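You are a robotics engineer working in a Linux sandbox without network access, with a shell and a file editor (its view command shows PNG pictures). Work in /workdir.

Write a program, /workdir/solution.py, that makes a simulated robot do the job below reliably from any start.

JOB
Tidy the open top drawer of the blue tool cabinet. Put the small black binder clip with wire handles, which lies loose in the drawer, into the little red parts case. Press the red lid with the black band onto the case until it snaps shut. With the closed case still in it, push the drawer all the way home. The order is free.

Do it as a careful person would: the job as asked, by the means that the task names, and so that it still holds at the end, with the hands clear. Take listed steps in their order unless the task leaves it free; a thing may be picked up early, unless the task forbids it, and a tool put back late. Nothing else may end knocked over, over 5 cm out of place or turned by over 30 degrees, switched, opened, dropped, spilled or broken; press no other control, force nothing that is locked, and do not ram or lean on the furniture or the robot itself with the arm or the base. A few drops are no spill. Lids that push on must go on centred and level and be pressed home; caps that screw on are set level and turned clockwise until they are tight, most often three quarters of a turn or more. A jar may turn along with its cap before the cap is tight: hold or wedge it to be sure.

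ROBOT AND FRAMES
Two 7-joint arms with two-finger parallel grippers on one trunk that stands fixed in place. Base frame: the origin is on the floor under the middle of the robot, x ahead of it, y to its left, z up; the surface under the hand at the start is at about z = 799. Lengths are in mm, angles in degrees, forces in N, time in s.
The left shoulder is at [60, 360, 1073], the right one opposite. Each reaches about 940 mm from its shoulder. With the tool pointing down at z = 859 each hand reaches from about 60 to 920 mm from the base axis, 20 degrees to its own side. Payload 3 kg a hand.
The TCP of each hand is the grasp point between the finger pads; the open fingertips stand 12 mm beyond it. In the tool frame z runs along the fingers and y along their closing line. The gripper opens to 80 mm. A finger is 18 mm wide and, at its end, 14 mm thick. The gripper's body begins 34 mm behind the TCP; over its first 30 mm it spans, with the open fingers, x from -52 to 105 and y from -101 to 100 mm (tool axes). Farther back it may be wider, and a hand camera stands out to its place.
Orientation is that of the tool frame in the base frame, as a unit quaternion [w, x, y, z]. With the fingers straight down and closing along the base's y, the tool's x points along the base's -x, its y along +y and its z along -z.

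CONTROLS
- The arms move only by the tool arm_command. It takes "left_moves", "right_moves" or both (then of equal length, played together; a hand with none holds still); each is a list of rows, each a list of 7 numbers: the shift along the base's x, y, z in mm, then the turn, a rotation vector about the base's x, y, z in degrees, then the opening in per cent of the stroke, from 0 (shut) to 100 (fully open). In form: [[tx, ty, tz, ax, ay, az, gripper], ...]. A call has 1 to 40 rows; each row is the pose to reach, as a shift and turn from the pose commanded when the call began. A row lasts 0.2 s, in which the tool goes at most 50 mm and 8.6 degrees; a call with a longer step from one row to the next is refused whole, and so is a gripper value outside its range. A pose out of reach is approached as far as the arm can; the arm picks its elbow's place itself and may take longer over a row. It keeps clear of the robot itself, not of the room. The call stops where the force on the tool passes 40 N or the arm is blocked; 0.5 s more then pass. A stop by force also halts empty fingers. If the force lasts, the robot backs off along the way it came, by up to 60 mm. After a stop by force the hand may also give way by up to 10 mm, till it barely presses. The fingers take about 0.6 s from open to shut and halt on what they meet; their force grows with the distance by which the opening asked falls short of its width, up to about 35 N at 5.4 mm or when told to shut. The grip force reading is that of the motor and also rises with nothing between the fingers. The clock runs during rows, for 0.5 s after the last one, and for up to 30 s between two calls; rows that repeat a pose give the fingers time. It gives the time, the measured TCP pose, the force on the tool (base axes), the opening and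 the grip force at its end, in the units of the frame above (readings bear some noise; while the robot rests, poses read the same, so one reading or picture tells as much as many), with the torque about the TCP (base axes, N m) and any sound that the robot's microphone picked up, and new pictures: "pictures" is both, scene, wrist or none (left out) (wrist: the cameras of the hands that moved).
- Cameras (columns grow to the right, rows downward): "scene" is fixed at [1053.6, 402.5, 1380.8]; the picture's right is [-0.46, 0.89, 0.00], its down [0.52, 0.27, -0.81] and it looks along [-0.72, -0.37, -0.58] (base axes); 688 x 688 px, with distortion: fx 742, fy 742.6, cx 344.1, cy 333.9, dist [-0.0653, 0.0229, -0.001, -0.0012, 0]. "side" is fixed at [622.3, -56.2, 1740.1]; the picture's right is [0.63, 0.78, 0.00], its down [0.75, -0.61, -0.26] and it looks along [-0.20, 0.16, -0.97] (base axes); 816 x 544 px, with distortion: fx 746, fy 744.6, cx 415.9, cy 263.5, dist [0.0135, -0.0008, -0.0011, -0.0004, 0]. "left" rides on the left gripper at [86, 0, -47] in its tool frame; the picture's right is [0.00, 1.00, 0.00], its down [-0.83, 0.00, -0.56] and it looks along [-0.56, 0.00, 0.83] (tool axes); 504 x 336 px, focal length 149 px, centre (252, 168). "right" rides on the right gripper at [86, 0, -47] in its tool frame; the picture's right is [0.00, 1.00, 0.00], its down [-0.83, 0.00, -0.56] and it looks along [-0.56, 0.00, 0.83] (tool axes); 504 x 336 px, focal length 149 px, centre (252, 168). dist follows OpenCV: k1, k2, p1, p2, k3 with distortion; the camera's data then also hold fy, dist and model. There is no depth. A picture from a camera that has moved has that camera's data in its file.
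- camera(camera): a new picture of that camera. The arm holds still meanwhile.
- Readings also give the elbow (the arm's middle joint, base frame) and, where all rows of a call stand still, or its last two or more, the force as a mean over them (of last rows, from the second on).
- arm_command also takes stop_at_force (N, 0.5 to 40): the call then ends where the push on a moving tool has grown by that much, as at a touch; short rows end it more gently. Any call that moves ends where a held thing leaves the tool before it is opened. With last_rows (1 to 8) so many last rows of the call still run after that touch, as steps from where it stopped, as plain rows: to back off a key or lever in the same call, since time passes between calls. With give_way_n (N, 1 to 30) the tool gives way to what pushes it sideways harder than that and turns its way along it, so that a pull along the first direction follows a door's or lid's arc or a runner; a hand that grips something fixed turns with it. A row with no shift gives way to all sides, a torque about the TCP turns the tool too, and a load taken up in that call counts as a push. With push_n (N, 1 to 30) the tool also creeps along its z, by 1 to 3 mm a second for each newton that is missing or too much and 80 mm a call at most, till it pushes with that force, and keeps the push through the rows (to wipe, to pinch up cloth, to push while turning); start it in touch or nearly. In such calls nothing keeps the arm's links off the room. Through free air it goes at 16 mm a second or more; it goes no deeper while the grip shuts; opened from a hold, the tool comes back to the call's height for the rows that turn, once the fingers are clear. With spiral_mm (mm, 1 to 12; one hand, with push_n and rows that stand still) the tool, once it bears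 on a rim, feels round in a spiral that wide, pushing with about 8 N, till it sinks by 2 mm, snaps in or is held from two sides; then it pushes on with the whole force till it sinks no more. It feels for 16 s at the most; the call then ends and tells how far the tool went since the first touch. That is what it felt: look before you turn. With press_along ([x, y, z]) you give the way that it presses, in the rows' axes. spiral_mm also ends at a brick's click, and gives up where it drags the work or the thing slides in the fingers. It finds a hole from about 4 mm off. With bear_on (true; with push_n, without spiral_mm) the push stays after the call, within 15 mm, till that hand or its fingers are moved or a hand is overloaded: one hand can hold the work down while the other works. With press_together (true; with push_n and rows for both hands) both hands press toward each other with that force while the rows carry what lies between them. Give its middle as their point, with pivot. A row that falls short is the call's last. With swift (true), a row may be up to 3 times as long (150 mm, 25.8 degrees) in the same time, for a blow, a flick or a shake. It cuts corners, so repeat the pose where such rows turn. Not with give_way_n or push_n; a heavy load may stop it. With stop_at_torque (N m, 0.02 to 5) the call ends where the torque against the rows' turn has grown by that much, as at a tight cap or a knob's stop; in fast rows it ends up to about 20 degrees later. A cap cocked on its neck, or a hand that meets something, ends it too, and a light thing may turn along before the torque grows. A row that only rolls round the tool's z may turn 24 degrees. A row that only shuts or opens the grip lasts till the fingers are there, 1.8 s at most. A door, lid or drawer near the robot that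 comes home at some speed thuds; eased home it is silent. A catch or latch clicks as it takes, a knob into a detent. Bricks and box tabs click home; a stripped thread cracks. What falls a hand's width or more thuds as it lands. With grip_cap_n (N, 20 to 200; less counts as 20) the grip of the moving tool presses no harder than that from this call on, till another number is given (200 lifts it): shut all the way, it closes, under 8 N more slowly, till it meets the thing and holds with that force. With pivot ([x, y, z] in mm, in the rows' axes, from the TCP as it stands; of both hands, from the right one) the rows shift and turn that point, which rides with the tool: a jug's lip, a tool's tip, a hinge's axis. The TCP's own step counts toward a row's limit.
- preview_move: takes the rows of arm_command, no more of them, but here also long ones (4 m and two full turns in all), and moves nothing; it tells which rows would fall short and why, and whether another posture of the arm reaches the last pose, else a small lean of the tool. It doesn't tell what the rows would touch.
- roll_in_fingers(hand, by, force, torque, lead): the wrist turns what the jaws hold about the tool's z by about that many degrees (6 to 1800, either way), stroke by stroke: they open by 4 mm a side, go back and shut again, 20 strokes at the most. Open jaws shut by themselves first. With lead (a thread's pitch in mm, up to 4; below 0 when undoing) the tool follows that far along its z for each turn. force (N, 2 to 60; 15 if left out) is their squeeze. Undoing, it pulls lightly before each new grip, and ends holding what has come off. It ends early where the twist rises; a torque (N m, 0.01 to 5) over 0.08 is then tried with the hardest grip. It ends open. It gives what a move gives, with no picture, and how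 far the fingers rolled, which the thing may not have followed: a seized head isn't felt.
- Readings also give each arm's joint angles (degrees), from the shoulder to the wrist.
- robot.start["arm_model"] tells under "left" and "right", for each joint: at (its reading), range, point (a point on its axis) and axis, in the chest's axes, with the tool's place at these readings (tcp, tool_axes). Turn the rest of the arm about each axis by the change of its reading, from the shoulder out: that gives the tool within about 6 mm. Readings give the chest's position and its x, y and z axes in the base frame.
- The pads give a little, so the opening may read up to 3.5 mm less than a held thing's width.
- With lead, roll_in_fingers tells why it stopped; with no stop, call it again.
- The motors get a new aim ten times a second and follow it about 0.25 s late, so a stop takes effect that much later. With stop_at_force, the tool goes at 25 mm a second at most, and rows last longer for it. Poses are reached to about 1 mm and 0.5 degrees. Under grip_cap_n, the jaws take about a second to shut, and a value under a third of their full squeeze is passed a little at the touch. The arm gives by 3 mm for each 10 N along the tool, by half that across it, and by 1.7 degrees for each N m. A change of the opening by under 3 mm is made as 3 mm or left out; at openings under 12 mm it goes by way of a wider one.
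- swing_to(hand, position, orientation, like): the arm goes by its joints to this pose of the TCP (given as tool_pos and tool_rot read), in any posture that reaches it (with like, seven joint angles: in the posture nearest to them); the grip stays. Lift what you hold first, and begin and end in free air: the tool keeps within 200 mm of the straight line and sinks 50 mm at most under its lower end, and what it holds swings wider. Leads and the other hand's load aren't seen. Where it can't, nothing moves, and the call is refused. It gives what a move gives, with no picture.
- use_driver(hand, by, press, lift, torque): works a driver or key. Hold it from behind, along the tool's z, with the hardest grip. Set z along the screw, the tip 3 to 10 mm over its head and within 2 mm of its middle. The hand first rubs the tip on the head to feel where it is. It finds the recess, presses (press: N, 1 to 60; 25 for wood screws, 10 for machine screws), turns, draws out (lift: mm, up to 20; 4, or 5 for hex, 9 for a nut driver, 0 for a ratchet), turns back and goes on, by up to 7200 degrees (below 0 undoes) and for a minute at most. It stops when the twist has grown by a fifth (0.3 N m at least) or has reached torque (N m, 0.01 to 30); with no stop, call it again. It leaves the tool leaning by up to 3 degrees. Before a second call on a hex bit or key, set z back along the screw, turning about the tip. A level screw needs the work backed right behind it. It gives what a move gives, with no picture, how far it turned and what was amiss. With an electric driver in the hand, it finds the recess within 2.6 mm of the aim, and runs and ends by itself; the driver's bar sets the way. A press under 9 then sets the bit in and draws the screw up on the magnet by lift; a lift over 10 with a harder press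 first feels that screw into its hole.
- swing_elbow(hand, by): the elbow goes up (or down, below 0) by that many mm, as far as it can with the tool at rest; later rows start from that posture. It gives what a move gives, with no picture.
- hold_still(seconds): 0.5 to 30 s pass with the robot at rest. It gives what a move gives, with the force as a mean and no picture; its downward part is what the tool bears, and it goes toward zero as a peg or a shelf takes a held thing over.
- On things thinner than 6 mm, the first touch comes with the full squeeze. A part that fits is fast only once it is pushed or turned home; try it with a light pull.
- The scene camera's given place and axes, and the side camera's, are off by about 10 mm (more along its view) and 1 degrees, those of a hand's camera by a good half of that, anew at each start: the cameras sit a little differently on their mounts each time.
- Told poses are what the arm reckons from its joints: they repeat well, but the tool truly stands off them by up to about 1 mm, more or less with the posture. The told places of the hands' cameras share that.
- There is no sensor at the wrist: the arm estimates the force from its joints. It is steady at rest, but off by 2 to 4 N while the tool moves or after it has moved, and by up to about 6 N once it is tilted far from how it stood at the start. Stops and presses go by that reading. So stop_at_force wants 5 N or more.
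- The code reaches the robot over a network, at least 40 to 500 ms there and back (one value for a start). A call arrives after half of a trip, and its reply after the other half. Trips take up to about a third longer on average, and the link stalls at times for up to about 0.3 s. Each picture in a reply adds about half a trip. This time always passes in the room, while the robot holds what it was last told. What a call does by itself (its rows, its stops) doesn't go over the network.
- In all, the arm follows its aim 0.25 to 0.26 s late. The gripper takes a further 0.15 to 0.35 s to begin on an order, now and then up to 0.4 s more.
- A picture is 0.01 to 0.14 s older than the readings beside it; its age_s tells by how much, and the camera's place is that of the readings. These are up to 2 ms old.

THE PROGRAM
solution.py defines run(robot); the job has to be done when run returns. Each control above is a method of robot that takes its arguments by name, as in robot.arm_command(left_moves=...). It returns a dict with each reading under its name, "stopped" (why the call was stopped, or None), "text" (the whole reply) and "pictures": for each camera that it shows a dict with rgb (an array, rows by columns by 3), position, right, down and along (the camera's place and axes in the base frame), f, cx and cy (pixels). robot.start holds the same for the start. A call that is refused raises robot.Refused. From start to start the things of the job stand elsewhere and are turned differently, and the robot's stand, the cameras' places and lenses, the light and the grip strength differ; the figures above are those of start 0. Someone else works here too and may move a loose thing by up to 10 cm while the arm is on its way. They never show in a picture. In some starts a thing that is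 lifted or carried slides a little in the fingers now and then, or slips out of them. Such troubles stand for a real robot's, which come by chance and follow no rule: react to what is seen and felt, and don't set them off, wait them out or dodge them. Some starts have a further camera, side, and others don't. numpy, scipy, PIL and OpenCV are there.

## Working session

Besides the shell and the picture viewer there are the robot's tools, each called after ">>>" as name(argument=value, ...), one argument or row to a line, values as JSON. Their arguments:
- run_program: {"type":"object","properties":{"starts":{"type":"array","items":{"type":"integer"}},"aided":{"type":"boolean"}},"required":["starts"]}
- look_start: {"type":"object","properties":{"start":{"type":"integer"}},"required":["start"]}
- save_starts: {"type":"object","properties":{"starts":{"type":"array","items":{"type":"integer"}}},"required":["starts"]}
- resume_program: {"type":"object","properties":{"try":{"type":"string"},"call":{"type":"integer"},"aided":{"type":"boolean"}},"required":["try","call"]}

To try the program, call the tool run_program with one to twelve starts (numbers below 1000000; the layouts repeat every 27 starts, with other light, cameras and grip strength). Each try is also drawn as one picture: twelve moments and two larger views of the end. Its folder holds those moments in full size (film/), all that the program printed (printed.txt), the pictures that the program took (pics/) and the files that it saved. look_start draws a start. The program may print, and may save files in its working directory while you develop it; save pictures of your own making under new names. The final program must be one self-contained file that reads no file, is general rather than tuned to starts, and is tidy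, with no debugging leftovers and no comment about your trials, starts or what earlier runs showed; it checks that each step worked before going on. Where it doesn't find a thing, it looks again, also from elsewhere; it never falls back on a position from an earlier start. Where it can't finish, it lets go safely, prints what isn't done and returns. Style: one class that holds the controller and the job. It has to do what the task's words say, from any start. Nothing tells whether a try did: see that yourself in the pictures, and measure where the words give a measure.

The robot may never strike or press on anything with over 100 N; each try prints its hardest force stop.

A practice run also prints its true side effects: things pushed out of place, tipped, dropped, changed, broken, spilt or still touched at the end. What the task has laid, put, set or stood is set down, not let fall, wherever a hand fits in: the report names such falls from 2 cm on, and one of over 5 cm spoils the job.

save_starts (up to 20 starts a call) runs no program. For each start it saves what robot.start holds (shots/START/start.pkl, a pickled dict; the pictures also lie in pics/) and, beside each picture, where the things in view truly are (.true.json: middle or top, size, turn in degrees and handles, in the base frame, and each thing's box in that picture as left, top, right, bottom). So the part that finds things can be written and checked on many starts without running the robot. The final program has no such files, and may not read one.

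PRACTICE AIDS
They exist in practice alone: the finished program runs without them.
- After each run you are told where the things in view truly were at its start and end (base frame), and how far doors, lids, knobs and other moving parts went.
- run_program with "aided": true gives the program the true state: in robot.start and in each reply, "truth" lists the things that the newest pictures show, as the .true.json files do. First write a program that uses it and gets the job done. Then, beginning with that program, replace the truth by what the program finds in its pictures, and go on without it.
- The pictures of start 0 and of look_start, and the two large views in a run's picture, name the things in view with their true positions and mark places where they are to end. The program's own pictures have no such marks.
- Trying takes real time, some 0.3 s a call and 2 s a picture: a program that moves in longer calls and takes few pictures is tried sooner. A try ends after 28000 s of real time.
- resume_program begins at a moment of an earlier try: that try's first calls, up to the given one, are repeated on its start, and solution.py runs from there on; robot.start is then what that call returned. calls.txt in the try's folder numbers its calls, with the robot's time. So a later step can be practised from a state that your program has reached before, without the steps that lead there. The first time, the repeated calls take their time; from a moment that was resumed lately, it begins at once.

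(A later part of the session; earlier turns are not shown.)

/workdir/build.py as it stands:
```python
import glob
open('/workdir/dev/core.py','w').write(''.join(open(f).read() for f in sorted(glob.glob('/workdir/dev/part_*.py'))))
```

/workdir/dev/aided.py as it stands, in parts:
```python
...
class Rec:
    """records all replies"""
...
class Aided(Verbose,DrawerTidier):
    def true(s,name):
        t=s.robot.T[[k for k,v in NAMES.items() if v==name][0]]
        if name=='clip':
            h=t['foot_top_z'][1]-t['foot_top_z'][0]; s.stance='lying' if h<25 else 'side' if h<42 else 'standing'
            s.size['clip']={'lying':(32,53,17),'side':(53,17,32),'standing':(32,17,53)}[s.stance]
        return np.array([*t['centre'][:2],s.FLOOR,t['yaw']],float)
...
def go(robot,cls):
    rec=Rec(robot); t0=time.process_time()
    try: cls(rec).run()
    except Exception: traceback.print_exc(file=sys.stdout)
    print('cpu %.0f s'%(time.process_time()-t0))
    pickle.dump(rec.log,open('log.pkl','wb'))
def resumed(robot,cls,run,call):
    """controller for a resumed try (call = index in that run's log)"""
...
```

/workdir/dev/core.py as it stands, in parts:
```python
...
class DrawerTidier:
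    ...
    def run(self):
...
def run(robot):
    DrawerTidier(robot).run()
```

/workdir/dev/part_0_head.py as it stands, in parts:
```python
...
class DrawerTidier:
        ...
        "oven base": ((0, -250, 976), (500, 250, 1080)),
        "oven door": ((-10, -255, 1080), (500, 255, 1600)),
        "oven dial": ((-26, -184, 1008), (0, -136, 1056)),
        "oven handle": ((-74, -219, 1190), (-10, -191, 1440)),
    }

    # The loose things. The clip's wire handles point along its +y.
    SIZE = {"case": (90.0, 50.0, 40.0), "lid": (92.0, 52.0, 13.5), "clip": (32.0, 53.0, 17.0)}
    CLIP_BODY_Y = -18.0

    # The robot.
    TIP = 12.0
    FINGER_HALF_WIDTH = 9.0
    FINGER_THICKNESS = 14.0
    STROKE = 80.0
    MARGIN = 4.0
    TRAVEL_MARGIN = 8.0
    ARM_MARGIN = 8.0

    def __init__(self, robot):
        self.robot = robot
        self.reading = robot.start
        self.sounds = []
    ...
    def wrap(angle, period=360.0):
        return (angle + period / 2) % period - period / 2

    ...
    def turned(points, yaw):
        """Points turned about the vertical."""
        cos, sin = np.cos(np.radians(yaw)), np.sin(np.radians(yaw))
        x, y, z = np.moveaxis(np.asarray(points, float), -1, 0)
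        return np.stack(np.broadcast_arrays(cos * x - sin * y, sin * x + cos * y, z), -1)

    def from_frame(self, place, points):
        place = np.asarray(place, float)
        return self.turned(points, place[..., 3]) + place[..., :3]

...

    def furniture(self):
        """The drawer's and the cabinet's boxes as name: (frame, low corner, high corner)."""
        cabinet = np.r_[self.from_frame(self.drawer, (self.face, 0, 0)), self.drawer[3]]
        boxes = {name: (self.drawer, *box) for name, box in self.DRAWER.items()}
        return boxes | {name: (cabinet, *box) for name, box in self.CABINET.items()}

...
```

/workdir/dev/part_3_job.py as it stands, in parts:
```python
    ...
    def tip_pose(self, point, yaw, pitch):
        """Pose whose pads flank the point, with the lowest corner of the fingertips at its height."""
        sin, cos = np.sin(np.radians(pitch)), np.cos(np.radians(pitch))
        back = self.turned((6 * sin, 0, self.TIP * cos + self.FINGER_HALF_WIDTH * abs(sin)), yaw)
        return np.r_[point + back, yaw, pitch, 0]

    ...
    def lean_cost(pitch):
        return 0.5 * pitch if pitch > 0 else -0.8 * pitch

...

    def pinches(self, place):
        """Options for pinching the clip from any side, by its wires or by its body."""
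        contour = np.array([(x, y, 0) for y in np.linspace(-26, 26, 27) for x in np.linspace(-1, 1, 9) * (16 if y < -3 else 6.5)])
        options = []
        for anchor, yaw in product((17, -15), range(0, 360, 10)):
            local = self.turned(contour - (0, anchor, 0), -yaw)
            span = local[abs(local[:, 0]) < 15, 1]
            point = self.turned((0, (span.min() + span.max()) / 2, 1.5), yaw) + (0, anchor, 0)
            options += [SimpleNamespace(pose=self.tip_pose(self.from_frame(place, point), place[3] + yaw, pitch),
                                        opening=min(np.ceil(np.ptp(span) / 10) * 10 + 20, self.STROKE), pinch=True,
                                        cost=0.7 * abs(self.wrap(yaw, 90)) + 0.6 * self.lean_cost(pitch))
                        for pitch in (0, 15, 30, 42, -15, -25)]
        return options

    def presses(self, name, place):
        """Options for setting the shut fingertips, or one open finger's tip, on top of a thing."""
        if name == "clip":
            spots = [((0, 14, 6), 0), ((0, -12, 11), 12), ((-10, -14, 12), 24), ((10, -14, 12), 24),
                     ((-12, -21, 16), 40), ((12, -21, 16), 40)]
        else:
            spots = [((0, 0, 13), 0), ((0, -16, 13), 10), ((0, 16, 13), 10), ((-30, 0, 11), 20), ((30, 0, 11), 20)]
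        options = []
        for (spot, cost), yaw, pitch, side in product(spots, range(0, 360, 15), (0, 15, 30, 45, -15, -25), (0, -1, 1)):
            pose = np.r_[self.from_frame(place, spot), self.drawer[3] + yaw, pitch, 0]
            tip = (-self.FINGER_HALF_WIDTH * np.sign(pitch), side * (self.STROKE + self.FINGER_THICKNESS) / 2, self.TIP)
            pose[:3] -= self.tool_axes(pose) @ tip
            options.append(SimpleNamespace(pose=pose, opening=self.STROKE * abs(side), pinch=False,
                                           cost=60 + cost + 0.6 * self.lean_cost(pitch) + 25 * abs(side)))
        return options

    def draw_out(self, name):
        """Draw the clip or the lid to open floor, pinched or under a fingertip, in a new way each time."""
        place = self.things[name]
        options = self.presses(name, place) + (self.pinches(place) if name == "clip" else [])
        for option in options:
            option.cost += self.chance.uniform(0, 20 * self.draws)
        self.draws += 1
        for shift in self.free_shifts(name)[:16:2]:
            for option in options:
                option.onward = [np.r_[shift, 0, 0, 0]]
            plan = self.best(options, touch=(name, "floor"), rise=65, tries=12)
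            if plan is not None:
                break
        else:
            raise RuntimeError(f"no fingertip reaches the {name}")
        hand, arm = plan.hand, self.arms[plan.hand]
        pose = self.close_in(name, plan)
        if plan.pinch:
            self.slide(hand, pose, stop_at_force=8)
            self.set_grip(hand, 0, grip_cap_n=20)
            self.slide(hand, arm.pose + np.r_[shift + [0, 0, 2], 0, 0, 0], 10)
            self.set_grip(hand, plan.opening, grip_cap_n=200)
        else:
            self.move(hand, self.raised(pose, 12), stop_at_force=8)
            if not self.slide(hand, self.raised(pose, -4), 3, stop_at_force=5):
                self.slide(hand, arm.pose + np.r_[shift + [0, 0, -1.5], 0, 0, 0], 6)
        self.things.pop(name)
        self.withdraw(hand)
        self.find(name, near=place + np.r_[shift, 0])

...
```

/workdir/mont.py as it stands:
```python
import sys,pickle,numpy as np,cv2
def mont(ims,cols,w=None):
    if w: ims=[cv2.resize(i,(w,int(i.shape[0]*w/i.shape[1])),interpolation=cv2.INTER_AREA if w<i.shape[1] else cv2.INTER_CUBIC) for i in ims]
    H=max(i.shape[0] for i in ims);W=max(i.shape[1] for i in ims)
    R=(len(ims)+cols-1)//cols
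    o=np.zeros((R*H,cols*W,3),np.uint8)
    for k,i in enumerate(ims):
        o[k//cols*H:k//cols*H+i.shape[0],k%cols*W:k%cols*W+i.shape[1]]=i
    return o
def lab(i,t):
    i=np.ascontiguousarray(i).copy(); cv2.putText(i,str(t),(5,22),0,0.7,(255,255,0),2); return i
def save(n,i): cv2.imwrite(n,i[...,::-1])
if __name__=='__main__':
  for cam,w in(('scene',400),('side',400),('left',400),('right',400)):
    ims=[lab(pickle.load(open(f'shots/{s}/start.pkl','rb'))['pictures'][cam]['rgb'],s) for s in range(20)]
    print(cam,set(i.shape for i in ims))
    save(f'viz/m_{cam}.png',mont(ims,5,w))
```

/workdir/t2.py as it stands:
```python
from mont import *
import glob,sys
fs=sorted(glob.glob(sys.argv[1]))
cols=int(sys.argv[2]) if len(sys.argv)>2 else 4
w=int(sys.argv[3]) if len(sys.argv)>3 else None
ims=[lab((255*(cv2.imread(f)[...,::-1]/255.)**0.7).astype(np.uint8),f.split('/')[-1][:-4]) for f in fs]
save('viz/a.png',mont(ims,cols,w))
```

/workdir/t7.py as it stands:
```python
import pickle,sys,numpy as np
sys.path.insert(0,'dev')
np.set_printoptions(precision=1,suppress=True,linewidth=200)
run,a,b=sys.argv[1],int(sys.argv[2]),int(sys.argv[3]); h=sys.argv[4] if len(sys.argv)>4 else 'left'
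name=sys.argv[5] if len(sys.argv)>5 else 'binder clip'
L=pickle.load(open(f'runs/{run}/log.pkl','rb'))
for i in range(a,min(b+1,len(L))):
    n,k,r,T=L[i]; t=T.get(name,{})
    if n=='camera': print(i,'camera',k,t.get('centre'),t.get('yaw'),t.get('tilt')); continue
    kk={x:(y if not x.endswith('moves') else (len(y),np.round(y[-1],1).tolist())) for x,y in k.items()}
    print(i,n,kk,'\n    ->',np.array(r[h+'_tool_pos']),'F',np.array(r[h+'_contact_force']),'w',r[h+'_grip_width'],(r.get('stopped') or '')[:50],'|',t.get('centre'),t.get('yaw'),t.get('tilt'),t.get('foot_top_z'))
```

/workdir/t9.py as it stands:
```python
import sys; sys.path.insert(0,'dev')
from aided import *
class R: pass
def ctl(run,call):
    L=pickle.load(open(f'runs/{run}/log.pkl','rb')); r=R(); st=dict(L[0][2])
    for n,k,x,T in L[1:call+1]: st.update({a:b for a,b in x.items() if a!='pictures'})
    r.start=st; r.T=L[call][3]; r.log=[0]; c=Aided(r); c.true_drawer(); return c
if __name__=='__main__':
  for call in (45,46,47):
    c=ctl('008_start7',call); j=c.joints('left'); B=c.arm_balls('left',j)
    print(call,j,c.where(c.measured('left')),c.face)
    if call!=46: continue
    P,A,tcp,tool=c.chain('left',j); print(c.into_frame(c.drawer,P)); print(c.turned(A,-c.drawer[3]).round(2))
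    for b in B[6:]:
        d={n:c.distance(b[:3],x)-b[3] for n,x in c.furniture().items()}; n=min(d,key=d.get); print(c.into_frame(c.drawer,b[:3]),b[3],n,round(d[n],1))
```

View /workdir/viz/a.png

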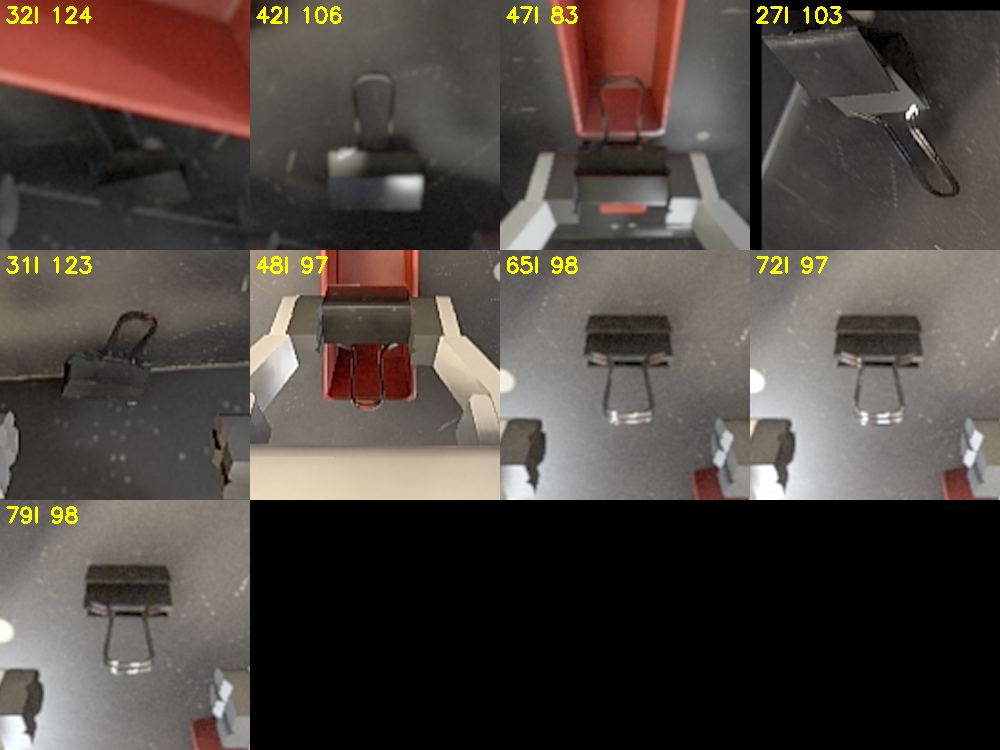

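```bash
cd /workdir && python3 - <<'E'
s=open('dev/part_3_job.py').read()
a=s.index("    def pinches(self, place):"); b=s.index("    def presses(")
new='''    def pinches(self, place):
        """Options for pinching the clip from any side, by its wires or by its body."""
        points = np.vstack([points for _, points, _ in self.clip_lines(self.stance)])
        if self.stance == "lying":
            anchors = np.array([(0, 17, 1.5), (0, -15, 1.5)])
        else:
            anchors = np.array([(*points[:, :2].mean(0), height) for height in (5, 16)])
        options = []
        for anchor, yaw in product(anchors, range(0, 360, 10)):
            local = self.turned(points - anchor, -yaw)
            span = local[abs(local[:, 0]) < 15, 1]
            point = anchor + self.turned((0, (span.min() + span.max()) / 2, 0), yaw)
            options += [SimpleNamespace(pose=self.tip_pose(self.from_frame(place, point), place[3] + yaw, pitch),
                                        opening=min(np.ceil(np.ptp(span) / 10) * 10 + 20, self.STROKE), pinch=True,
                                        cost=0.7 * abs(self.wrap(yaw, 90)) + 0.6 * self.lean_cost(pitch))
                        for pitch in (0, 15, 30, 42, -15, -25)]
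        return options

'''
s=s[:a]+new+s[b:]
s=s.replace('''        options = self.presses(name, place) + (self.pinches(place) if name == "clip" else [])
''','''        options = self.pinches(place) if name == "clip" else []
        if name == "lid" or self.stance == "lying":
            options += self.presses(name, place)
''')
open('dev/part_3_job.py','w').write(s)
s=open('dev/part_0_head.py').read()
s=s.replace('''    CLIP_BODY_Y = -18.0
''','''    CLIP_BODY_Y = -18.0
    # Half of the clip: (y, z) of its flank from the spine to the lip, and (x, y, z) of a wire handle.
    CLIP_FLANK = ((-25.5, 8.3), (-15.0, 5.8), (-3.5, 1.8))
    CLIP_WIRE = ((5.5, -2.0, 2.2), (7.2, 23.0, 1.4), (5.0, 25.7, 1.3))
    # The ways in which the clip can rest, as turns about its x and y.
    STANCES = {"lying": (-7.5, 0), "standing": (90, 0), "side": (0, 90)}
''')
s=s.replace('''    def furniture(self):''','''    def clip_lines(self, stance):
        """The clip's lines as (kind, points, direction), about the middle of its foot."""
        ends = []
        for side in (1, -1):
            flank = np.array([(0, y, side * z) for y, z in self.CLIP_FLANK])
            ends += [("edge", point - (16, 0, 0), point + (16, 0, 0)) for point in flank]
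            ends += [("edge", flank[0] + (x, 0, 0), flank[-1] + (x, 0, 0)) for x in (-16, 16)]
            root, bend, tip = np.array(self.CLIP_WIRE) * (side, 1, 1)
            ends += [("wire", root, bend)] + [("wire", tip, tip * (-1, 1, 1))] * (side > 0)
        turn = Rotation.from_euler("xy", self.STANCES[stance], degrees=True)
        corners = turn.apply(np.vstack([line[1:] for line in ends]))
        corners -= np.r_[(corners.min(0) + corners.max(0))[:2] / 2, corners[:, 2].min()]
        return [(kind, np.linspace(start, end, int(np.linalg.norm(end - start) / 5) + 2), end - start)
                for (kind, *_), start, end in zip(ends, corners[::2], corners[1::2])]

    def furniture(self):''')
open('dev/part_0_head.py','w').write(s)
s=open('dev/aided.py').read()
s=s.replace("'side':(53,17,32)","'side':(17,53,32)")
open('dev/aided.py','w').write(s)
E
python3 build.py; python3 - <<'E'
import sys; sys.path.insert(0,'/workdir'); sys.path.insert(0,'/workdir/dev')
from t9 import *
c=ctl('008_start7',39)
for st in c.STANCES:
    print(st)
    for k,p,d in c.clip_lines(st): print('  ',k,p[0],p[-1],len(p))
E
```

```text
lying
   edge [-16.  -23.8  16.5] [ 16.  -23.8  16.5] 8
   edge [-16.  -13.8  12.6] [ 16.  -13.8  12.6] 8
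   edge [-16.   -2.9   7.1] [16.  -2.9  7.1] 8
   edge [-16.  -23.8  16.5] [-16.   -2.9   7.1] 6
   edge [ 16.  -23.8  16.5] [16.  -2.9  7.1] 6
   wire [ 5.5 -1.3  7.3] [ 7.2 23.3  3.3] 7
   wire [ 5.  26.   2.8] [-5.  26.   2.8] 3
   edge [-16. -26.   0.] [ 16. -26.   0.] 8
   edge [-16.  -15.3   1.1] [ 16.  -15.3   1.1] 8
   edge [-16.   -3.3   3.6] [16.  -3.3  3.6] 8
   edge [-16. -26.   0.] [-16.   -3.3   3.6] 6
   edge [ 16. -26.   0.] [16.  -3.3  3.6] 6
   wire [-5.5 -1.3  7.3] [-7.2 23.3  3.3] 7
standing
   edge [-16.   -8.3   0. ] [16.  -8.3  0. ] 8
   edge [-16.   -5.8  10.5] [16.  -5.8 10.5] 8
   edge [-16.   -1.8  22. ] [16.  -1.8 22. ] 8
   edge [-16.   -8.3   0. ] [-16.   -1.8  22. ] 6
   edge [16.  -8.3  0. ] [16.  -1.8 22. ] 6
   wire [ 5.5 -2.2 23.5] [ 7.2 -1.4 48.5] 7
   wire [ 5.  -1.3 51.2] [-5.  -1.3 51.2] 4
   edge [-16.    8.3   0. ] [16.   8.3  0. ] 8
   edge [-16.    5.8  10.5] [16.   5.8 10.5] 8
   edge [-16.    1.8  22. ] [16.   1.8 22. ] 8
   edge [-16.    8.3   0. ] [-16.    1.8  22. ] 6
   edge [16.   8.3  0. ] [16.   1.8 22. ] 6
   wire [-5.5 -2.2 23.5] [-7.2 -1.4 48.5] 7
side
   edge [  8.3 -25.6  32. ] [  8.3 -25.6   0. ] 8
   edge [  5.8 -15.1  32. ] [  5.8 -15.1   0. ] 8
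   edge [ 1.8 -3.6 32. ] [ 1.8 -3.6  0. ] 8
   edge [  8.3 -25.6  32. ] [ 1.8 -3.6 32. ] 6
   edge [  8.3 -25.6   0. ] [ 1.8 -3.6  0. ] 6
   wire [ 2.2 -2.1 10.5] [ 1.4 22.9  8.8] 7
   wire [ 1.3 25.6 11. ] [ 1.3 25.6 21. ] 4
   edge [ -8.3 -25.6  32. ] [ -8.3 -25.6   0. ] 8
   edge [ -5.8 -15.1  32. ] [ -5.8 -15.1   0. ] 8
   edge [-1.8 -3.6 32. ] [-1.8 -3.6  0. ] 8
   edge [ -8.3 -25.6  32. ] [-1.8 -3.6 32. ] 6
   edge [ -8.3 -25.6   0. ] [-1.8 -3.6  0. ] 6
   wire [ 2.2 -2.1 21.5] [ 1.4 22.9 23.2] 7
```

```bash
cd /workdir && python3 - <<'E'
s=open('dev/aided.py').read()
s=s.replace('''    rec=Rec(robot); t0=time.process_time()
    try: cls(rec).run()
    except Exception: traceback.print_exc(file=sys.stdout)
    print('cpu %.0f s'%(time.process_time()-t0))
''','''    import contextlib
    rec=Rec(robot); t0=time.process_time()
    with open('log.txt','w') as f, contextlib.redirect_stdout(f):
        try: cls(rec).run()
        except Exception: traceback.print_exc(file=sys.stdout)
    T=open('log.txt').read()
    print(T.strip().split('\\n')[-1][:150],'| setbacks',T.count('setback'),'leant',T.count('leant'),'cpu %.0f s'%(time.process_time()-t0))
''')
open('dev/aided.py','w').write(s)
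E
```

```text
(no output)
```

>>> run_program(
  starts=[7,1,2,5,8,10,15,19],
  aided=true,
)

```text
start 7: the program ran to its end; ended at 161 s after 94 calls; force stops 0; side effects: none; picture: runs/011_start7/film.png
truly, at the start (base frame, mm): binder clip middle [368.0, 100.0, 807.0], turned 89.0 degrees; red fuse case middle [544.0, 211.0, 819.0], turned 105.0 degrees; top tool cabinet drawer middle [602.0, -35.0, 841.0], slid to 330.0 (shut 0.0, open 375.0); lab oven heat dial middle [855.0, -8.0, 1032.0], turned to -0.0 degrees (shut 0.0, open 270.0); lab oven door middle [756.0, 115.0, 1315.0], turned to 0.0 degrees (shut 0.0, open 110.0); fuse case lid middle [728.0, -120.0, 806.0], turned 135.0 degrees
truly, at the end (base frame, mm): binder clip middle [347.0, 98.0, 824.0], turned -58.0 degrees; red fuse case middle [524.0, 190.0, 819.0], turned 105.0 degrees; top tool cabinet drawer middle [602.0, -35.0, 841.0], slid to 330.0 (shut 0.0, open 375.0)
truly, parts that move: top tool cabinet drawer slides from 0 (shut) to 375 (open) mm: 330 at the start, 330 to 330 on the way, 330 at the end; lab oven heat dial turns from 0 (shut) to 270 (open) degrees: -0 at the start, -0 to -0 on the way, -0 at the end; lab oven door turns from 0 (shut) to 110 (open) degrees: 0 at the start, 0 to 0 on the way, 0 at the end; second tool cabinet drawer slides from 0 (shut) to 375 (open) mm: 0 at the start, 0 to 0 on the way, 0 at the end
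{'clip': False, 'lid': False, 'drawer': False} | setbacks 11 leant 0 cpu 24 s

start 1: the program ran to its end; ended at 184 s after 101 calls; force stops 0; side effects: none; picture: runs/011_start1/film.png
truly, at the start (base frame, mm): binder clip middle [626.0, 161.0, 807.0], turned 132.0 degrees; red fuse case middle [537.0, -120.0, 819.0], turned -138.0 degrees; top tool cabinet drawer middle [531.0, 35.0, 841.0], slid to 330.0 (shut 0.0, open 375.0); lab oven heat dial middle [558.0, -218.0, 1032.0], turned to -0.0 degrees (shut 0.0, open 270.0); lab oven door middle [681.0, -120.0, 1315.0], turned to 0.0 degrees (shut 0.0, open 110.0); fuse case lid middle [445.0, -92.0, 806.0], turned 45.0 degrees
truly, at the end (base frame, mm): binder clip middle [806.0, -319.0, 811.0], turned 163.0 degrees; red fuse case middle [802.0, -319.0, 819.0], turned -112.0 degrees; top tool cabinet drawer middle [764.0, -199.0, 841.0], slid to 0.0 (shut 0.0, open 375.0); lab oven heat dial middle [558.0, -218.0, 1032.0], turned to -0.0 degrees (shut 0.0, open 270.0)
truly, parts that move: top tool cabinet drawer slides from 0 (shut) to 375 (open) mm: 330 at the start, -0 to 330 on the way, 0 at the end; lab oven heat dial turns from 0 (shut) to 270 (open) degrees: -0 at the start, -0 to -0 on the way, -0 at the end; lab oven door turns from 0 (shut) to 110 (open) degrees: 0 at the start, 0 to 0 on the way, 0 at the end; second tool cabinet drawer slides from 0 (shut) to 375 (open) mm: 0 at the start, 0 to 0 on the way, 0 at the end
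{'clip': True, 'lid': True, 'drawer': np.True_} | setbacks 0 leant 0 cpu 10 s

start 2: the program ran to its end; ended at 127 s after 75 calls; force stops 0; side effects: red box was pushed out of place; picture: runs/011_start2/film.png
truly, at the start (base frame, mm): binder clip middle [448.0, -38.0, 807.0], turned -40.0 degrees; red fuse case middle [605.0, 55.0, 819.0], turned 124.0 degrees; top tool cabinet drawer middle [451.0, -100.0, 841.0], slid to 330.0 (shut 0.0, open 375.0); lab oven heat dial middle [649.0, -260.0, 1032.0], turned to 0.0 degrees (shut 0.0, open 270.0); lab oven door middle [666.0, -103.0, 1315.0], turned to 0.0 degrees (shut 0.0, open 110.0); fuse case lid middle [480.0, -250.0, 806.0], turned 90.0 degrees
truly, at the end (base frame, mm): binder clip middle [874.0, 26.0, 811.0], turned 35.0 degrees; red fuse case middle [876.0, 22.0, 819.0], turned 124.0 degrees; top tool cabinet drawer middle [781.0, -100.0, 841.0], slid to -0.0 (shut 0.0, open 375.0)
truly, parts that move: top tool cabinet drawer slides from 0 (shut) to 375 (open) mm: 330 at the start, 0 to 330 on the way, -0 at the end; lab oven heat dial turns from 0 (shut) to 270 (open) degrees: 0 at the start, 0 to 0 on the way, 0 at the end; lab oven door turns from 0 (shut) to 110 (open) degrees: 0 at the start, 0 to 0 on the way, 0 at the end
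{'clip': True, 'lid': True, 'drawer': np.True_} | setbacks 1 leant 0 cpu 3 s

start 5: the program ran to its end; ended at 172 s after 95 calls; force stops 0; side effects: red box was pushed out of place; picture: runs/011_start5/film.png
truly, at the start (base frame, mm): binder clip middle [437.0, 177.0, 807.0], turned -160.0 degrees; red fuse case middle [643.0, -163.0, 819.0], turned -108.0 degrees; top tool cabinet drawer middle [501.0, 50.0, 841.0], slid to 330.0 (shut 0.0, open 375.0); lab oven heat dial middle [699.0, -110.0, 1032.0], turned to -0.0 degrees (shut 0.0, open 270.0); lab oven door middle [716.0, 47.0, 1315.0], turned to 0.0 degrees (shut 0.0, open 110.0); fuse case lid middle [530.0, -100.0, 806.0], turned 90.0 degrees
truly, at the end (base frame, mm): binder clip middle [956.0, -11.0, 811.0], turned -47.0 degrees; red fuse case middle [957.0, -12.0, 819.0], turned -135.0 degrees; top tool cabinet drawer middle [831.0, 50.0, 841.0], slid to -0.0 (shut 0.0, open 375.0)
truly, parts that move: top tool cabinet drawer slides from 0 (shut) to 375 (open) mm: 330 at the start, -0 to 330 on the way, -0 at the end; lab oven heat dial turns from 0 (shut) to 270 (open) degrees: -0 at the start, -0 to -0 on the way, -0 at the end; lab oven door turns from 0 (shut) to 110 (open) degrees: 0 at the start, 0 to 0 on the way, 0 at the end; second tool cabinet drawer slides from 0 (shut) to 375 (open) mm: 0 at the start, 0 to 0 on the way, 0 at the end; third tool cabinet drawer slides from 0 (shut) to 375 (open) mm: 0 at the start, 0 to 0 on the way, 0 at the end
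{'clip': True, 'lid': True, 'drawer': np.True_} | setbacks 0 leant 0 cpu 5 s

start 8: the program ran to its end; ended at 70 s after 68 calls; force stops 0; side effects: none; picture: runs/011_start8/film.png
truly, at the start (base frame, mm): binder clip middle [657.0, 65.0, 807.0], turned 111.0 degrees; red fuse case middle [548.0, 142.0, 819.0], turned -147.0 degrees; top tool cabinet drawer middle [551.0, -100.0, 841.0], slid to 330.0 (shut 0.0, open 375.0); lab oven heat dial middle [749.0, -260.0, 1032.0], turned to -0.0 degrees (shut 0.0, open 270.0); lab oven door middle [766.0, -103.0, 1315.0], turned to 0.0 degrees (shut 0.0, open 110.0); fuse case lid middle [580.0, -250.0, 806.0], turned 90.0 degrees
truly, at the end (base frame, mm): binder clip middle [657.0, 65.0, 807.0], turned 111.0 degrees; red fuse case middle [548.0, 142.0, 819.0], turned -147.0 degrees; top tool cabinet drawer middle [551.0, -100.0, 841.0], slid to 330.0 (shut 0.0, open 375.0)
truly, parts that move: top tool cabinet drawer slides from 0 (shut) to 375 (open) mm: 330 at the start, 330 to 330 on the way, 330 at the end; lab oven heat dial turns from 0 (shut) to 270 (open) degrees: -0 at the start, -0 to -0 on the way, -0 at the end; lab oven door turns from 0 (shut) to 110 (open) degrees: 0 at the start, 0 to 0 on the way, 0 at the end; second tool cabinet drawer slides from 0 (shut) to 375 (open) mm: 0 at the start, 0 to 0 on the way, 0 at the end
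{'clip': False, 'lid': False, 'drawer': False} | setbacks 14 leant 0 cpu 11 s

start 10: the program ran to its end; ended at 165 s after 84 calls; force stops 0; side effects: none; picture: runs/011_start10/film.png
truly, at the start (base frame, mm): binder clip middle [563.0, 136.0, 807.0], turned -147.0 degrees; red fuse case middle [517.0, -62.0, 819.0], turned -129.0 degrees; top tool cabinet drawer middle [401.0, -50.0, 841.0], slid to 330.0 (shut 0.0, open 375.0); lab oven heat dial middle [599.0, -210.0, 1032.0], turned to -0.0 degrees (shut 0.0, open 270.0); lab oven door middle [616.0, -53.0, 1315.0], turned to 0.0 degrees (shut 0.0, open 110.0); fuse case lid middle [430.0, -200.0, 806.0], turned 90.0 degrees
truly, at the end (base frame, mm): binder clip middle [855.0, -58.0, 811.0], turned -38.0 degrees; red fuse case middle [852.0, -62.0, 819.0], turned -129.0 degrees; top tool cabinet drawer middle [731.0, -50.0, 841.0], slid to 0.0 (shut 0.0, open 375.0)
truly, parts that move: top tool cabinet drawer slides from 0 (shut) to 375 (open) mm: 330 at the start, 0 to 338.4 on the way, 0 at the end; lab oven heat dial turns from 0 (shut) to 270 (open) degrees: -0 at the start, -0 to -0 on the way, -0 at the end; lab oven door turns from 0 (shut) to 110 (open) degrees: 0 at the start, 0 to 0 on the way, 0 at the end
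{'clip': True, 'lid': True, 'drawer': np.True_} | setbacks 1 leant 3 cpu 6 s

start 15: the program ran to its end; ended at 161 s after 99 calls; force stops 0; side effects: red box was pushed out of place; picture: runs/011_start15/film.png
truly, at the start (base frame, mm): binder clip middle [759.0, 157.0, 807.0], turned -100.0 degrees; red fuse case middle [442.0, 74.0, 819.0], turned 88.0 degrees; top tool cabinet drawer middle [496.0, 70.0, 841.0], slid to 330.0 (shut 0.0, open 375.0); lab oven heat dial middle [523.0, -183.0, 1032.0], turned to 0.0 degrees (shut 0.0, open 270.0); lab oven door middle [646.0, -85.0, 1315.0], turned to 0.0 degrees (shut 0.0, open 110.0); fuse case lid middle [410.0, -57.0, 806.0], turned 45.0 degrees
truly, at the end (base frame, mm): binder clip middle [757.0, -186.0, 811.0], turned 179.0 degrees; red fuse case middle [757.0, -172.0, 819.0], turned 88.0 degrees; top tool cabinet drawer middle [729.0, -163.0, 841.0], slid to 0.0 (shut 0.0, open 375.0); lab oven heat dial middle [523.0, -183.0, 1032.0], turned to 0.0 degrees (shut 0.0, open 270.0); fuse case lid middle [757.0, -172.0, 846.0], turned 88.0 degrees; second tool cabinet drawer middle [729.0, -163.0, 694.0], slid to 0.0 (shut 0.0, open 375.0); lab oven door middle [646.0, -85.0, 1315.0], turned to 0.0 degrees (shut 0.0, open 110.0); third tool cabinet drawer middle [729.0, -163.0, 547.0], slid to 0.0 (shut 0.0, open 375.0)
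truly, parts that move: top tool cabinet drawer slides from 0 (shut) to 375 (open) mm: 330 at the start, 0 to 330 on the way, 0 at the end; lab oven heat dial turns from 0 (shut) to 270 (open) degrees: 0 at the start, 0 to 0 on the way, 0 at the end; lab oven door turns from 0 (shut) to 110 (open) degrees: 0 at the start, 0 to 0 on the way, 0 at the end; second tool cabinet drawer slides from 0 (shut) to 375 (open) mm: 0 at the start, 0 to 0 on the way, 0 at the end; third tool cabinet drawer slides from 0 (shut) to 375 (open) mm: 0 at the start, 0 to 0 on the way, 0 at the end
RuntimeError: no clear way to park the right hand | setbacks 2 leant 0 cpu 12 s

start 19: the program ran to its end; ended at 162 s after 87 calls; force stops 0; side effects: none; picture: runs/011_start19/film.png
truly, at the start (base frame, mm): binder clip middle [472.0, 9.0, 807.0], turned 131.0 degrees; red fuse case middle [697.0, -9.0, 819.0], turned 122.0 degrees; top tool cabinet drawer middle [566.0, -1.0, 841.0], slid to 330.0 (shut 0.0, open 375.0); lab oven heat dial middle [593.0, -254.0, 1032.0], turned to -0.0 degrees (shut 0.0, open 270.0); lab oven door middle [716.0, -156.0, 1315.0], turned to 0.0 degrees (shut 0.0, open 110.0); fuse case lid middle [481.0, -127.0, 806.0], turned 45.0 degrees
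truly, at the end (base frame, mm): binder clip middle [948.0, -256.0, 811.0], turned -153.0 degrees; red fuse case middle [946.0, -253.0, 819.0], turned 122.0 degrees; top tool cabinet drawer middle [800.0, -234.0, 841.0], slid to 0.0 (shut 0.0, open 375.0); lab oven heat dial middle [593.0, -254.0, 1032.0], turned to -0.0 degrees (shut 0.0, open 270.0)
truly, parts that move: top tool cabinet drawer slides from 0 (shut) to 375 (open) mm: 330 at the start, 0 to 330 on the way, 0 at the end; lab oven heat dial turns from 0 (shut) to 270 (open) degrees: -0 at the start, -0 to -0 on the way, -0 at the end; lab oven door turns from 0 (shut) to 110 (open) degrees: 0 at the start, 0 to 0 on the way, 0 at the end
{'clip': True, 'lid': True, 'drawer': np.True_} | setbacks 1 leant 0 cpu 7 s
```

```bash
cd /workdir; for s in 2 5 15 10 19; do echo "== $s"; grep -v "press\|views\|heard\|in hand\|found lid" runs/011_start$s/log.txt | cut -c1-170 | head -32; done
```

```text
== 2
[0 t=0] start clip [100.  62. -40.] case [257. 155. 124.] lid [ 132. -150.   90.]
[25 t=43] pick case right [231.4 190.2 839.9  34.  -15.    0. ] w 3
setback: the case does not lie where it was expected
[31 t=52] found case [191. 121. 125.] 
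[33 t=52] found clip [100.  62. -40.] lying
[33 t=52] pick clip right [ 90.4  50.5 816.9  50.   30.    0. ] w 32
[42 t=67] over case [191. 121. 799. 125.] [199.6 108.7 855.9 125.   30.    0. ]
[47 t=73] clip [803.0, 820.0] [ 4.4 -0.7  0. ]
[47 t=73] pick lid right [ 132. -150.  814.   90.    0.    0.] w 52
[56 t=88] over case [191. 121. 799. 125.] [191. 121. 854. -55.   0.   0.]
[66 t=102] lid [839.0, 853.0] [   0.    0.    0. -180.]
[66 t=102] shut
{'clip': True, 'lid': True, 'drawer': np.True_}
== 5
[0 t=0] start clip [  39.  127. -160.] case [ 245. -213. -108.] lid [ 132. -150.   90.]
[26 t=44] pick case right [ 256.  -170.8  840.7  -18.   -25.     0. ] w 3
[38 t=63] found case [ 215.  -63. -135.] 
[38 t=63] pinch clip [  39.  127.  799. -160.] left [  44.2  128.9  815.2 -170.   -25.     0. ] open 80.0 by [ 99.6 -83.6   0. ]
[52 t=99] found clip [ 130.   28. -170.] lying
[52 t=99] pick clip left [126.9  45.7 814.  -80.    0.    0. ] w 32
[61 t=113] over case [ 215.  -63.  799. -135.] [202.3 -75.7 853.   45.    0.    0. ]
[66 t=119] clip [803.0, 820.0] [-0.  -1.4  0. ]
[66 t=119] pick lid left [ 132. -150.  814.  -90.    0.    0.] w 52
[76 t=135] over case [ 215.  -63.  799. -135.] [ 215.  -63.  854. -135.    0.    0.]
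[86 t=147] lid [839.0, 853.0] [  0.   0.   0. 180.]
[86 t=147] shut
{'clip': True, 'lid': True, 'drawer': np.True_}
== 15
[0 t=0] start clip [227.5 247.5 -55. ] case [ 62.  -35.4 133. ] lid [ 132.  -150.6   90. ]
[21 t=39] pick case left [ 92.8 -66.1 839.9  43.   15.    0. ] w 3
setback: the case does not lie where it was expected
[30 t=57] found case [120.   14.1 133. ] 
[32 t=57] found clip [227.5 247.5 -55. ] lying
[32 t=57] pinch clip [227.5 247.5 799.  -55. ] left [214.8 237.4 814.4  65.  -15.    0. ] open 60.0 by [-35.  -60.6   0. ]
[42 t=76] found clip [191.4 188.8 -55. ] lying
[42 t=76] pick clip left [176.6 178.5 814.   35.    0.    0. ] w 32
[51 t=86] over case [120.   14.1 799.  133. ] [107.7  27.3 853.  -47.    0.    0. ]
[56 t=92] clip [803.0, 820.0] [-13.   -0.5   0. ]
[56 t=92] pick lid left [ 132.  -150.6  814.   -90.     0.     0. ] w 52
   [64] !! stopped in row 3 (left hand): the held thing left the tool; the commanded pose is now the measured one
setback: the left hand was stopped: stopped in row 3 (left hand): the held thing left the tool; the commanded pose is now the measured one
[69 t=109] found case [120.   14.1 133. ] 
[70 t=109] pick lid left [ 160.3 -122.3  814.   -80.     0.     0. ] w 52
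[79 t=118] over case [120.   14.1 799.  133. ] [120.   14.1 854.  -47.    0.    0. ]
[89 t=130] lid [839.0, 853.0] [0. 0. 0. 0.]
[89 t=130] shut
Traceback (most recent call last):
  File "/workdir/dev/aided.py", line 74, in go
    try: cls(rec).run()
         ~~~~~~~~~~~~^^
  File "/workdir/dev/core.py", line 883, in run
    self.park(hand)
    ~~~~~~~~~^^^^^^
  File "/workdir/dev/core.py", line 417, in park
    raise RuntimeError(f"no clear way to park the {hand} hand")
RuntimeError: no clear way to park the right hand
== 10
[0 t=0] start clip [ 265.  186. -147.] case [ 219.  -12. -129.] lid [ 132. -150.   90.]
[25 t=46] pinch clip [ 265.  186.  799. -147.] right [265.  187.  815.2  23.  -25.    0. ] open 80.0 by [-76.6 -64.3   0. ]
   [32] !! the right forearm leant on something, up to 10 N
   [33] !! the right forearm leant on something, up to 6 N
   [34] !! the right forearm leant on something, up to 5 N
[35 t=66] found clip [ 197.  121. -148.] lying
[35 t=66] pick clip right [187.5 136.3 814.  -58.    0.    0. ] w 32
[46 t=86] over case [ 220.  -12.  799. -129.] [208.7 -26.  853.   51.    0.    0. ]
[51 t=93] clip [803.0, 820.0] [-6.4 -0.   0. ]
[51 t=93] pick lid right [ 141.  -151.   815.4   90.   -10.     0. ] w 52
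[60 t=109] over case [ 220.  -12.  799. -129.] [219.3 -12.8 855.4  51.  -10.    0. ]
[70 t=124] lid [839.0, 853.0] [  0.   0.   0. 180.]
[70 t=124] shut
setback: the left hand fell short of its goal
[74 t=139] found case [ 220.  -12. -129.] 
[75 t=139] shut
{'clip': True, 'lid': True, 'drawer': np.True_}
== 19
[0 t=0] start clip [ 29.5 -59.4 176. ] case [201.3  87.  167. ] lid [ 132.  -149.2   90. ]
[20 t=38] pinch clip [ 29.5 -59.4 799.  176. ] left [  36.3  -55.5  815.2 -164.   -25.     0. ] open 80.0 by [94.  34.2  0. ]
setback: the clip does not lie where it was expected
[30 t=63] found case [201.3  87.  167. ] 
[32 t=63] found clip [ 95.9   0.  176. ] lying
[32 t=63] pinch clip [ 95.9   0.  799.  176. ] left [  95.9    0.   812.5 -184.     0.     0. ] open 80.0 by [37.6 13.7  0. ]
[42 t=80] found clip [132.7  14.1 177. ] lying
[42 t=80] pick clip left [133.6  32.1 814.  -93.    0.    0. ] w 32
[51 t=95] over case [201.3  87.  799.  167. ] [183.7  91.  853.  -13.    0.    0. ]
[56 t=102] clip [803.0, 820.0] [-4.1 -1.   0. ]
[56 t=102] pick lid left [ 132.  -149.2  814.   -90.     0.     0. ] w 52
[65 t=117] over case [201.3  87.  799.  167. ] [201.3  87.  854.  -13.    0.    0. ]
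[77 t=135] lid [839.0, 853.0] [0. 0. 0. 0.]
[77 t=135] shut
{'clip': True, 'lid': True, 'drawer': np.True_}
```

```bash
cd /workdir && for s in 7 8 1; do echo "== $s"; grep -v "press\|views\|heard\|in hand\|found lid" runs/011_start$s/log.txt | cut -c1-170 | head -14; done
```

```text
== 7
[0 t=0] start clip [ 33.  260.9  44. ] case [235.9 215.   60. ] lid [ 132.  -149.2   90. ]
[26 t=57] pick case left [214.2 177.3 838.  -30.    0.    0. ] w 3
[40 t=86] found case [206.9 214.3  60. ] 
[40 t=86] drag clip [ 33.  260.9 799.   44. ] left [ 41.1 190.5 829.8   0.   45.    0. ] open 80.0 by [ 35.  -60.6   0. ]
[49 t=104] found clip [ 68.4 218.5  36. ] standing
[49 t=104] lay down standing
[49 t=104] pinch clip [ 68.4 218.5 799.   36. ] left [ 71.5 215.5 829.9 -44.   42.    0. ] open 60.0 by [ 50.  -86.6   0. ]
[59 t=122] found clip [  16.7  274.4 -103. ] standing
[59 t=122] lay down standing
setback: no fingertip reaches the clip
[60 t=122] found case [206.9 214.3  60. ] 
[62 t=122] found clip [  16.7  274.4 -103. ] standing
[62 t=122] lay down standing
setback: no fingertip reaches the clip
== 8
[0 t=0] start clip [209. 165. 111.] case [ 100.  242. -147.] lid [ 132. -150.   90.]
setback: no way to move the case to a place with more room
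[26 t=44] found case [ 100.  242. -147.] 
[28 t=44] found clip [209. 165. 111.] lying
setback: no way to move the case to a place with more room
[29 t=44] found case [ 100.  242. -147.] 
[31 t=44] found clip [209. 165. 111.] lying
setback: no way to move the case to a place with more room
[32 t=44] found case [ 100.  242. -147.] 
[34 t=44] found clip [209. 165. 111.] lying
setback: no way to move the case to a place with more room
[35 t=44] found case [ 100.  242. -147.] 
[37 t=44] found clip [209. 165. 111.] lying
setback: no way to move the case to a place with more room
== 1
[0 t=0] start clip [ 81.1 156.3 177. ] case [ 216.8 -105.4  -93. ] lid [ 132.  -150.6   90. ]
[19 t=34] drag lid [ 132.  -150.6  799.    90. ] right [ 132.  -150.6  824.    75.     0.     0. ] open 0.0 by [-6.9 39.4  0. ]
[28 t=45] pick case left [ 214.6 -148.8  838.    -3.     0.     0. ] w 3
[44 t=79] found case [202.7 -60.1 -66. ] 
[44 t=79] pinch clip [ 81.1 156.3 799.  177. ] left [  75.   156.4  812.5 -163.     0.     0. ] open 80.0 by [  65.  -112.6    0. ]
[55 t=99] found clip [146.1  43.1 177. ] lying
[55 t=99] pick clip left [147.1  61.1 814.  -93.    0.    0. ] w 32
[64 t=111] over case [202.7 -60.1 799.  -66. ] [195.4 -43.7 853.  -66.    0.    0. ]
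[69 t=117] clip [803.0, 820.0] [2.7 4.2 0. ]
[69 t=117] pick lid left [ 126.3 -115.3  814.   -90.     0.     0. ] w 52
[78 t=128] over case [203.4 -59.4 799.  -66. ] [203.4 -59.4 854.  -66.    0.    0. ]
[88 t=140] lid [839.0, 853.0] [  0.   0.   0. 181.]
[88 t=140] shut
{'clip': True, 'lid': True, 'drawer': np.True_}
```

```bash
cd /workdir && cat > solution.py <<'E'
def run(robot): pass
E
python3 - <<'E'
s=open('/workdir/dev/aided.py').read()
s=s.replace("""    print(T.strip()""","""    pickle.dump(rec.log,open('log.pkl','wb'))
    print(T.strip()""") if s.count("pickle.dump")==0 else s
print(s.count("pickle.dump"))
E
python3 t7.py 011_start2 25 30 right "red fuse case" | cut -c1-220
```

```text
1
25 camera {'camera': 'right'} [605.0, 55.0, 819.0] 124.0 0
26 arm_command {'right_moves': (13, [75.6, 190.2, -85.1, 10.1, -11.2, -15.9, 27.5])} 
    -> [579.1  89.3 904.4] F [ 1.9  0.5 -0.3] w 22.0  | [605.0, 55.0, 819.0] 124.0 0 [799.0, 839.0]
27 camera {'camera': 'right'} [605.0, 55.0, 819.0] 124.0 0
28 arm_command {'right_moves': (3, [0.0, 0.0, -35.8, -0.0, 0.0, -0.0, 27.5])} 
    -> [579.9  90.1 869.6] F [ 0.9 -1.2 -0.5] w 22.0  | [539.0, 21.0, 819.0] 125.0 0 [799.0, 839.0]
29 camera {'camera': 'right'} [539.0, 21.0, 819.0] 125.0 0
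30 arm_command {'right_moves': (3, [0.0, 0.0, 35.8, 0.0, -0.0, 0.0, 27.5])} 
    -> [579.2  90.2 905. ] F [ 2.3 -0.2 -1.5] w 22.0  | [539.0, 21.0, 819.0] 125.0 0 [799.0, 839.0]
```

>>> resume_program(
  try="011_start2",
  call=66,
)

```text
start 2: the program ran to its end; ended at 103 s after 0 calls; force stops 0; side effects: none; picture: runs/012_start2/film.png
truly, at the start (base frame, mm): binder clip middle [448.0, -38.0, 807.0], turned -40.0 degrees; red fuse case middle [605.0, 55.0, 819.0], turned 124.0 degrees; top tool cabinet drawer middle [451.0, -100.0, 841.0], slid to 330.0 (shut 0.0, open 375.0); lab oven heat dial middle [649.0, -260.0, 1032.0], turned to 0.0 degrees (shut 0.0, open 270.0); lab oven door middle [666.0, -103.0, 1315.0], turned to 0.0 degrees (shut 0.0, open 110.0); fuse case lid middle [480.0, -250.0, 806.0], turned 90.0 degrees
truly, at the end (base frame, mm): binder clip middle [538.0, 26.0, 811.0], turned 35.0 degrees; red fuse case middle [540.0, 22.0, 819.0], turned 125.0 degrees; top tool cabinet drawer middle [451.0, -100.0, 841.0], slid to 330.0 (shut 0.0, open 375.0); fuse case lid middle [540.0, 22.0, 846.0], turned -55.0 degrees; lab oven heat dial middle [649.0, -260.0, 1032.0], turned to 0.0 degrees (shut 0.0, open 270.0)
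truly, parts that move: top tool cabinet drawer slides from 0 (shut) to 375 (open) mm: 330 at the start, 330 to 330 on the way, 330 at the end; lab oven heat dial turns from 0 (shut) to 270 (open) degrees: 0 at the start, 0 to 0 on the way, 0 at the end; lab oven door turns from 0 (shut) to 110 (open) degrees: 0 at the start, 0 to 0 on the way, 0 at the end
```

```bash
cd /workdir
python3 t7.py 011_start7 45 59 left | cut -c1-200;  python3 t2.py 'runs/011_start7/pics/0[67]*_left.png' 3; ls runs/011_start7/pics/0[67]*_left.png
```

```text
45 arm_command {'left_moves': (1, [0.0, 0.0, -17.2, 0.0, 0.0, 0.0, 100.0]), 'stop_at_force': 8} 
    -> [423.9  55.4 841.7] F [-0.5  0.1  1.4] w 80.1  | [368.0, 100.0, 807.0] 89.0 0 [799.0, 816.0]
46 arm_command {'left_moves': (6, [0.0, 0.0, -16.0, 0.0, 0.0, 0.0, 100.0]), 'stop_at_force': 5} 
    -> [423.8  54.9 828.6] F [-0.2  0.7  2.9] w 80.1 stopped in row 6 (left hand): the force on the too | [370.0, 101.0, 807.0] 92.0 0 [799.0, 816.0]
47 arm_command {'left_moves': (12, [67.6, -18.1, -1.5, 0.0, 0.0, 0.0, 100.0])} 
    -> [491.4  37.8 827.2] F [-2.   0.7  1.8] w 80.1  | [423.0, 95.0, 824.0] 81.0 97 [797.0, 851.0]
48 arm_command {'left_moves': (3, [0.0, 0.0, 45.0, 0.0, 0.0, 0.0, 100.0])} 
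    -> [490.5  37.4 872.2] F [-0.7  0.4  2.2] w 80.1  | [423.0, 95.0, 824.0] 81.0 97 [797.0, 851.0]
49 camera {'camera': 'left'} [423.0, 95.0, 824.0] 81.0 97
50 arm_command {'left_moves': (7, [-64.1, 58.3, 22.8, 1.1, -2.8, -43.9, 75.0])} 
    -> [426.9  96.1 895.2] F [1.4 0.1 1.3] w 60.0  | [423.0, 95.0, 824.0] 81.0 97 [797.0, 851.0]
51 camera {'camera': 'left'} [423.0, 95.0, 824.0] 81.0 97
52 arm_command {'left_moves': (3, [0.0, 0.0, -35.8, 0.0, 0.0, 0.0, 75.0])} 
    -> [426.9  95.8 859.6] F [0.2 0.7 2.5] w 60.0  | [423.0, 95.0, 824.0] 81.0 97 [797.0, 851.0]
53 camera {'camera': 'left'} [423.0, 95.0, 824.0] 81.0 97
54 arm_command {'left_moves': (1, [0.0, 0.0, -29.2, 0.0, 0.0, 0.0, 75.0]), 'stop_at_force': 8} 
    -> [426.8  95.9 830.2] F [0. 1. 2.] w 60.0  | [423.0, 95.0, 824.0] 81.0 97 [797.0, 851.0]
55 arm_command {'left_moves': (3, [0.0, 0.0, 0.0, 0.0, 0.0, 0.0, 0.0]), 'grip_cap_n': 20} 
    -> [426.9  95.9 829.8] F [0.2 0.8 1.9] w 0.0  | [347.0, 98.0, 824.0] -58.0 97 [797.0, 851.0]
56 arm_command {'left_moves': (11, [96.6, -25.9, 2.0, 0.0, 0.0, 0.0, 0.0])} 
    -> [523.5  70.2 831.7] F [-0.5  0.9  1.5] w 0.0  | [347.0, 98.0, 824.0] -58.0 97 [797.0, 851.0]
57 arm_command {'left_moves': (3, [0.0, 0.0, 0.0, 0.0, 0.0, 0.0, 75.0]), 'grip_cap_n': 200} 
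    -> [523.6  70.1 832. ] F [-0.4  0.8  1.6] w 60.4  | [347.0, 98.0, 824.0] -58.0 97 [797.0, 851.0]
58 arm_command {'left_moves': (3, [0.0, 0.0, 45.0, 0.0, 0.0, 0.0, 75.0])} 
    -> [523.4  70.3 876.8] F [ 0.8 -0.1  2. ] w 60.4  | [347.0, 98.0, 824.0] -58.0 97 [797.0, 851.0]
59 camera {'camera': 'left'} [347.0, 98.0, 824.0] -58.0 97
runs/011_start7/pics/063_left.png
runs/011_start7/pics/066_left.png
runs/011_start7/pics/068_left.png
runs/011_start7/pics/076_left.png
runs/011_start7/pics/077_left.png
runs/011_start7/pics/078_left.png
runs/011_start7/pics/079_left.png
```

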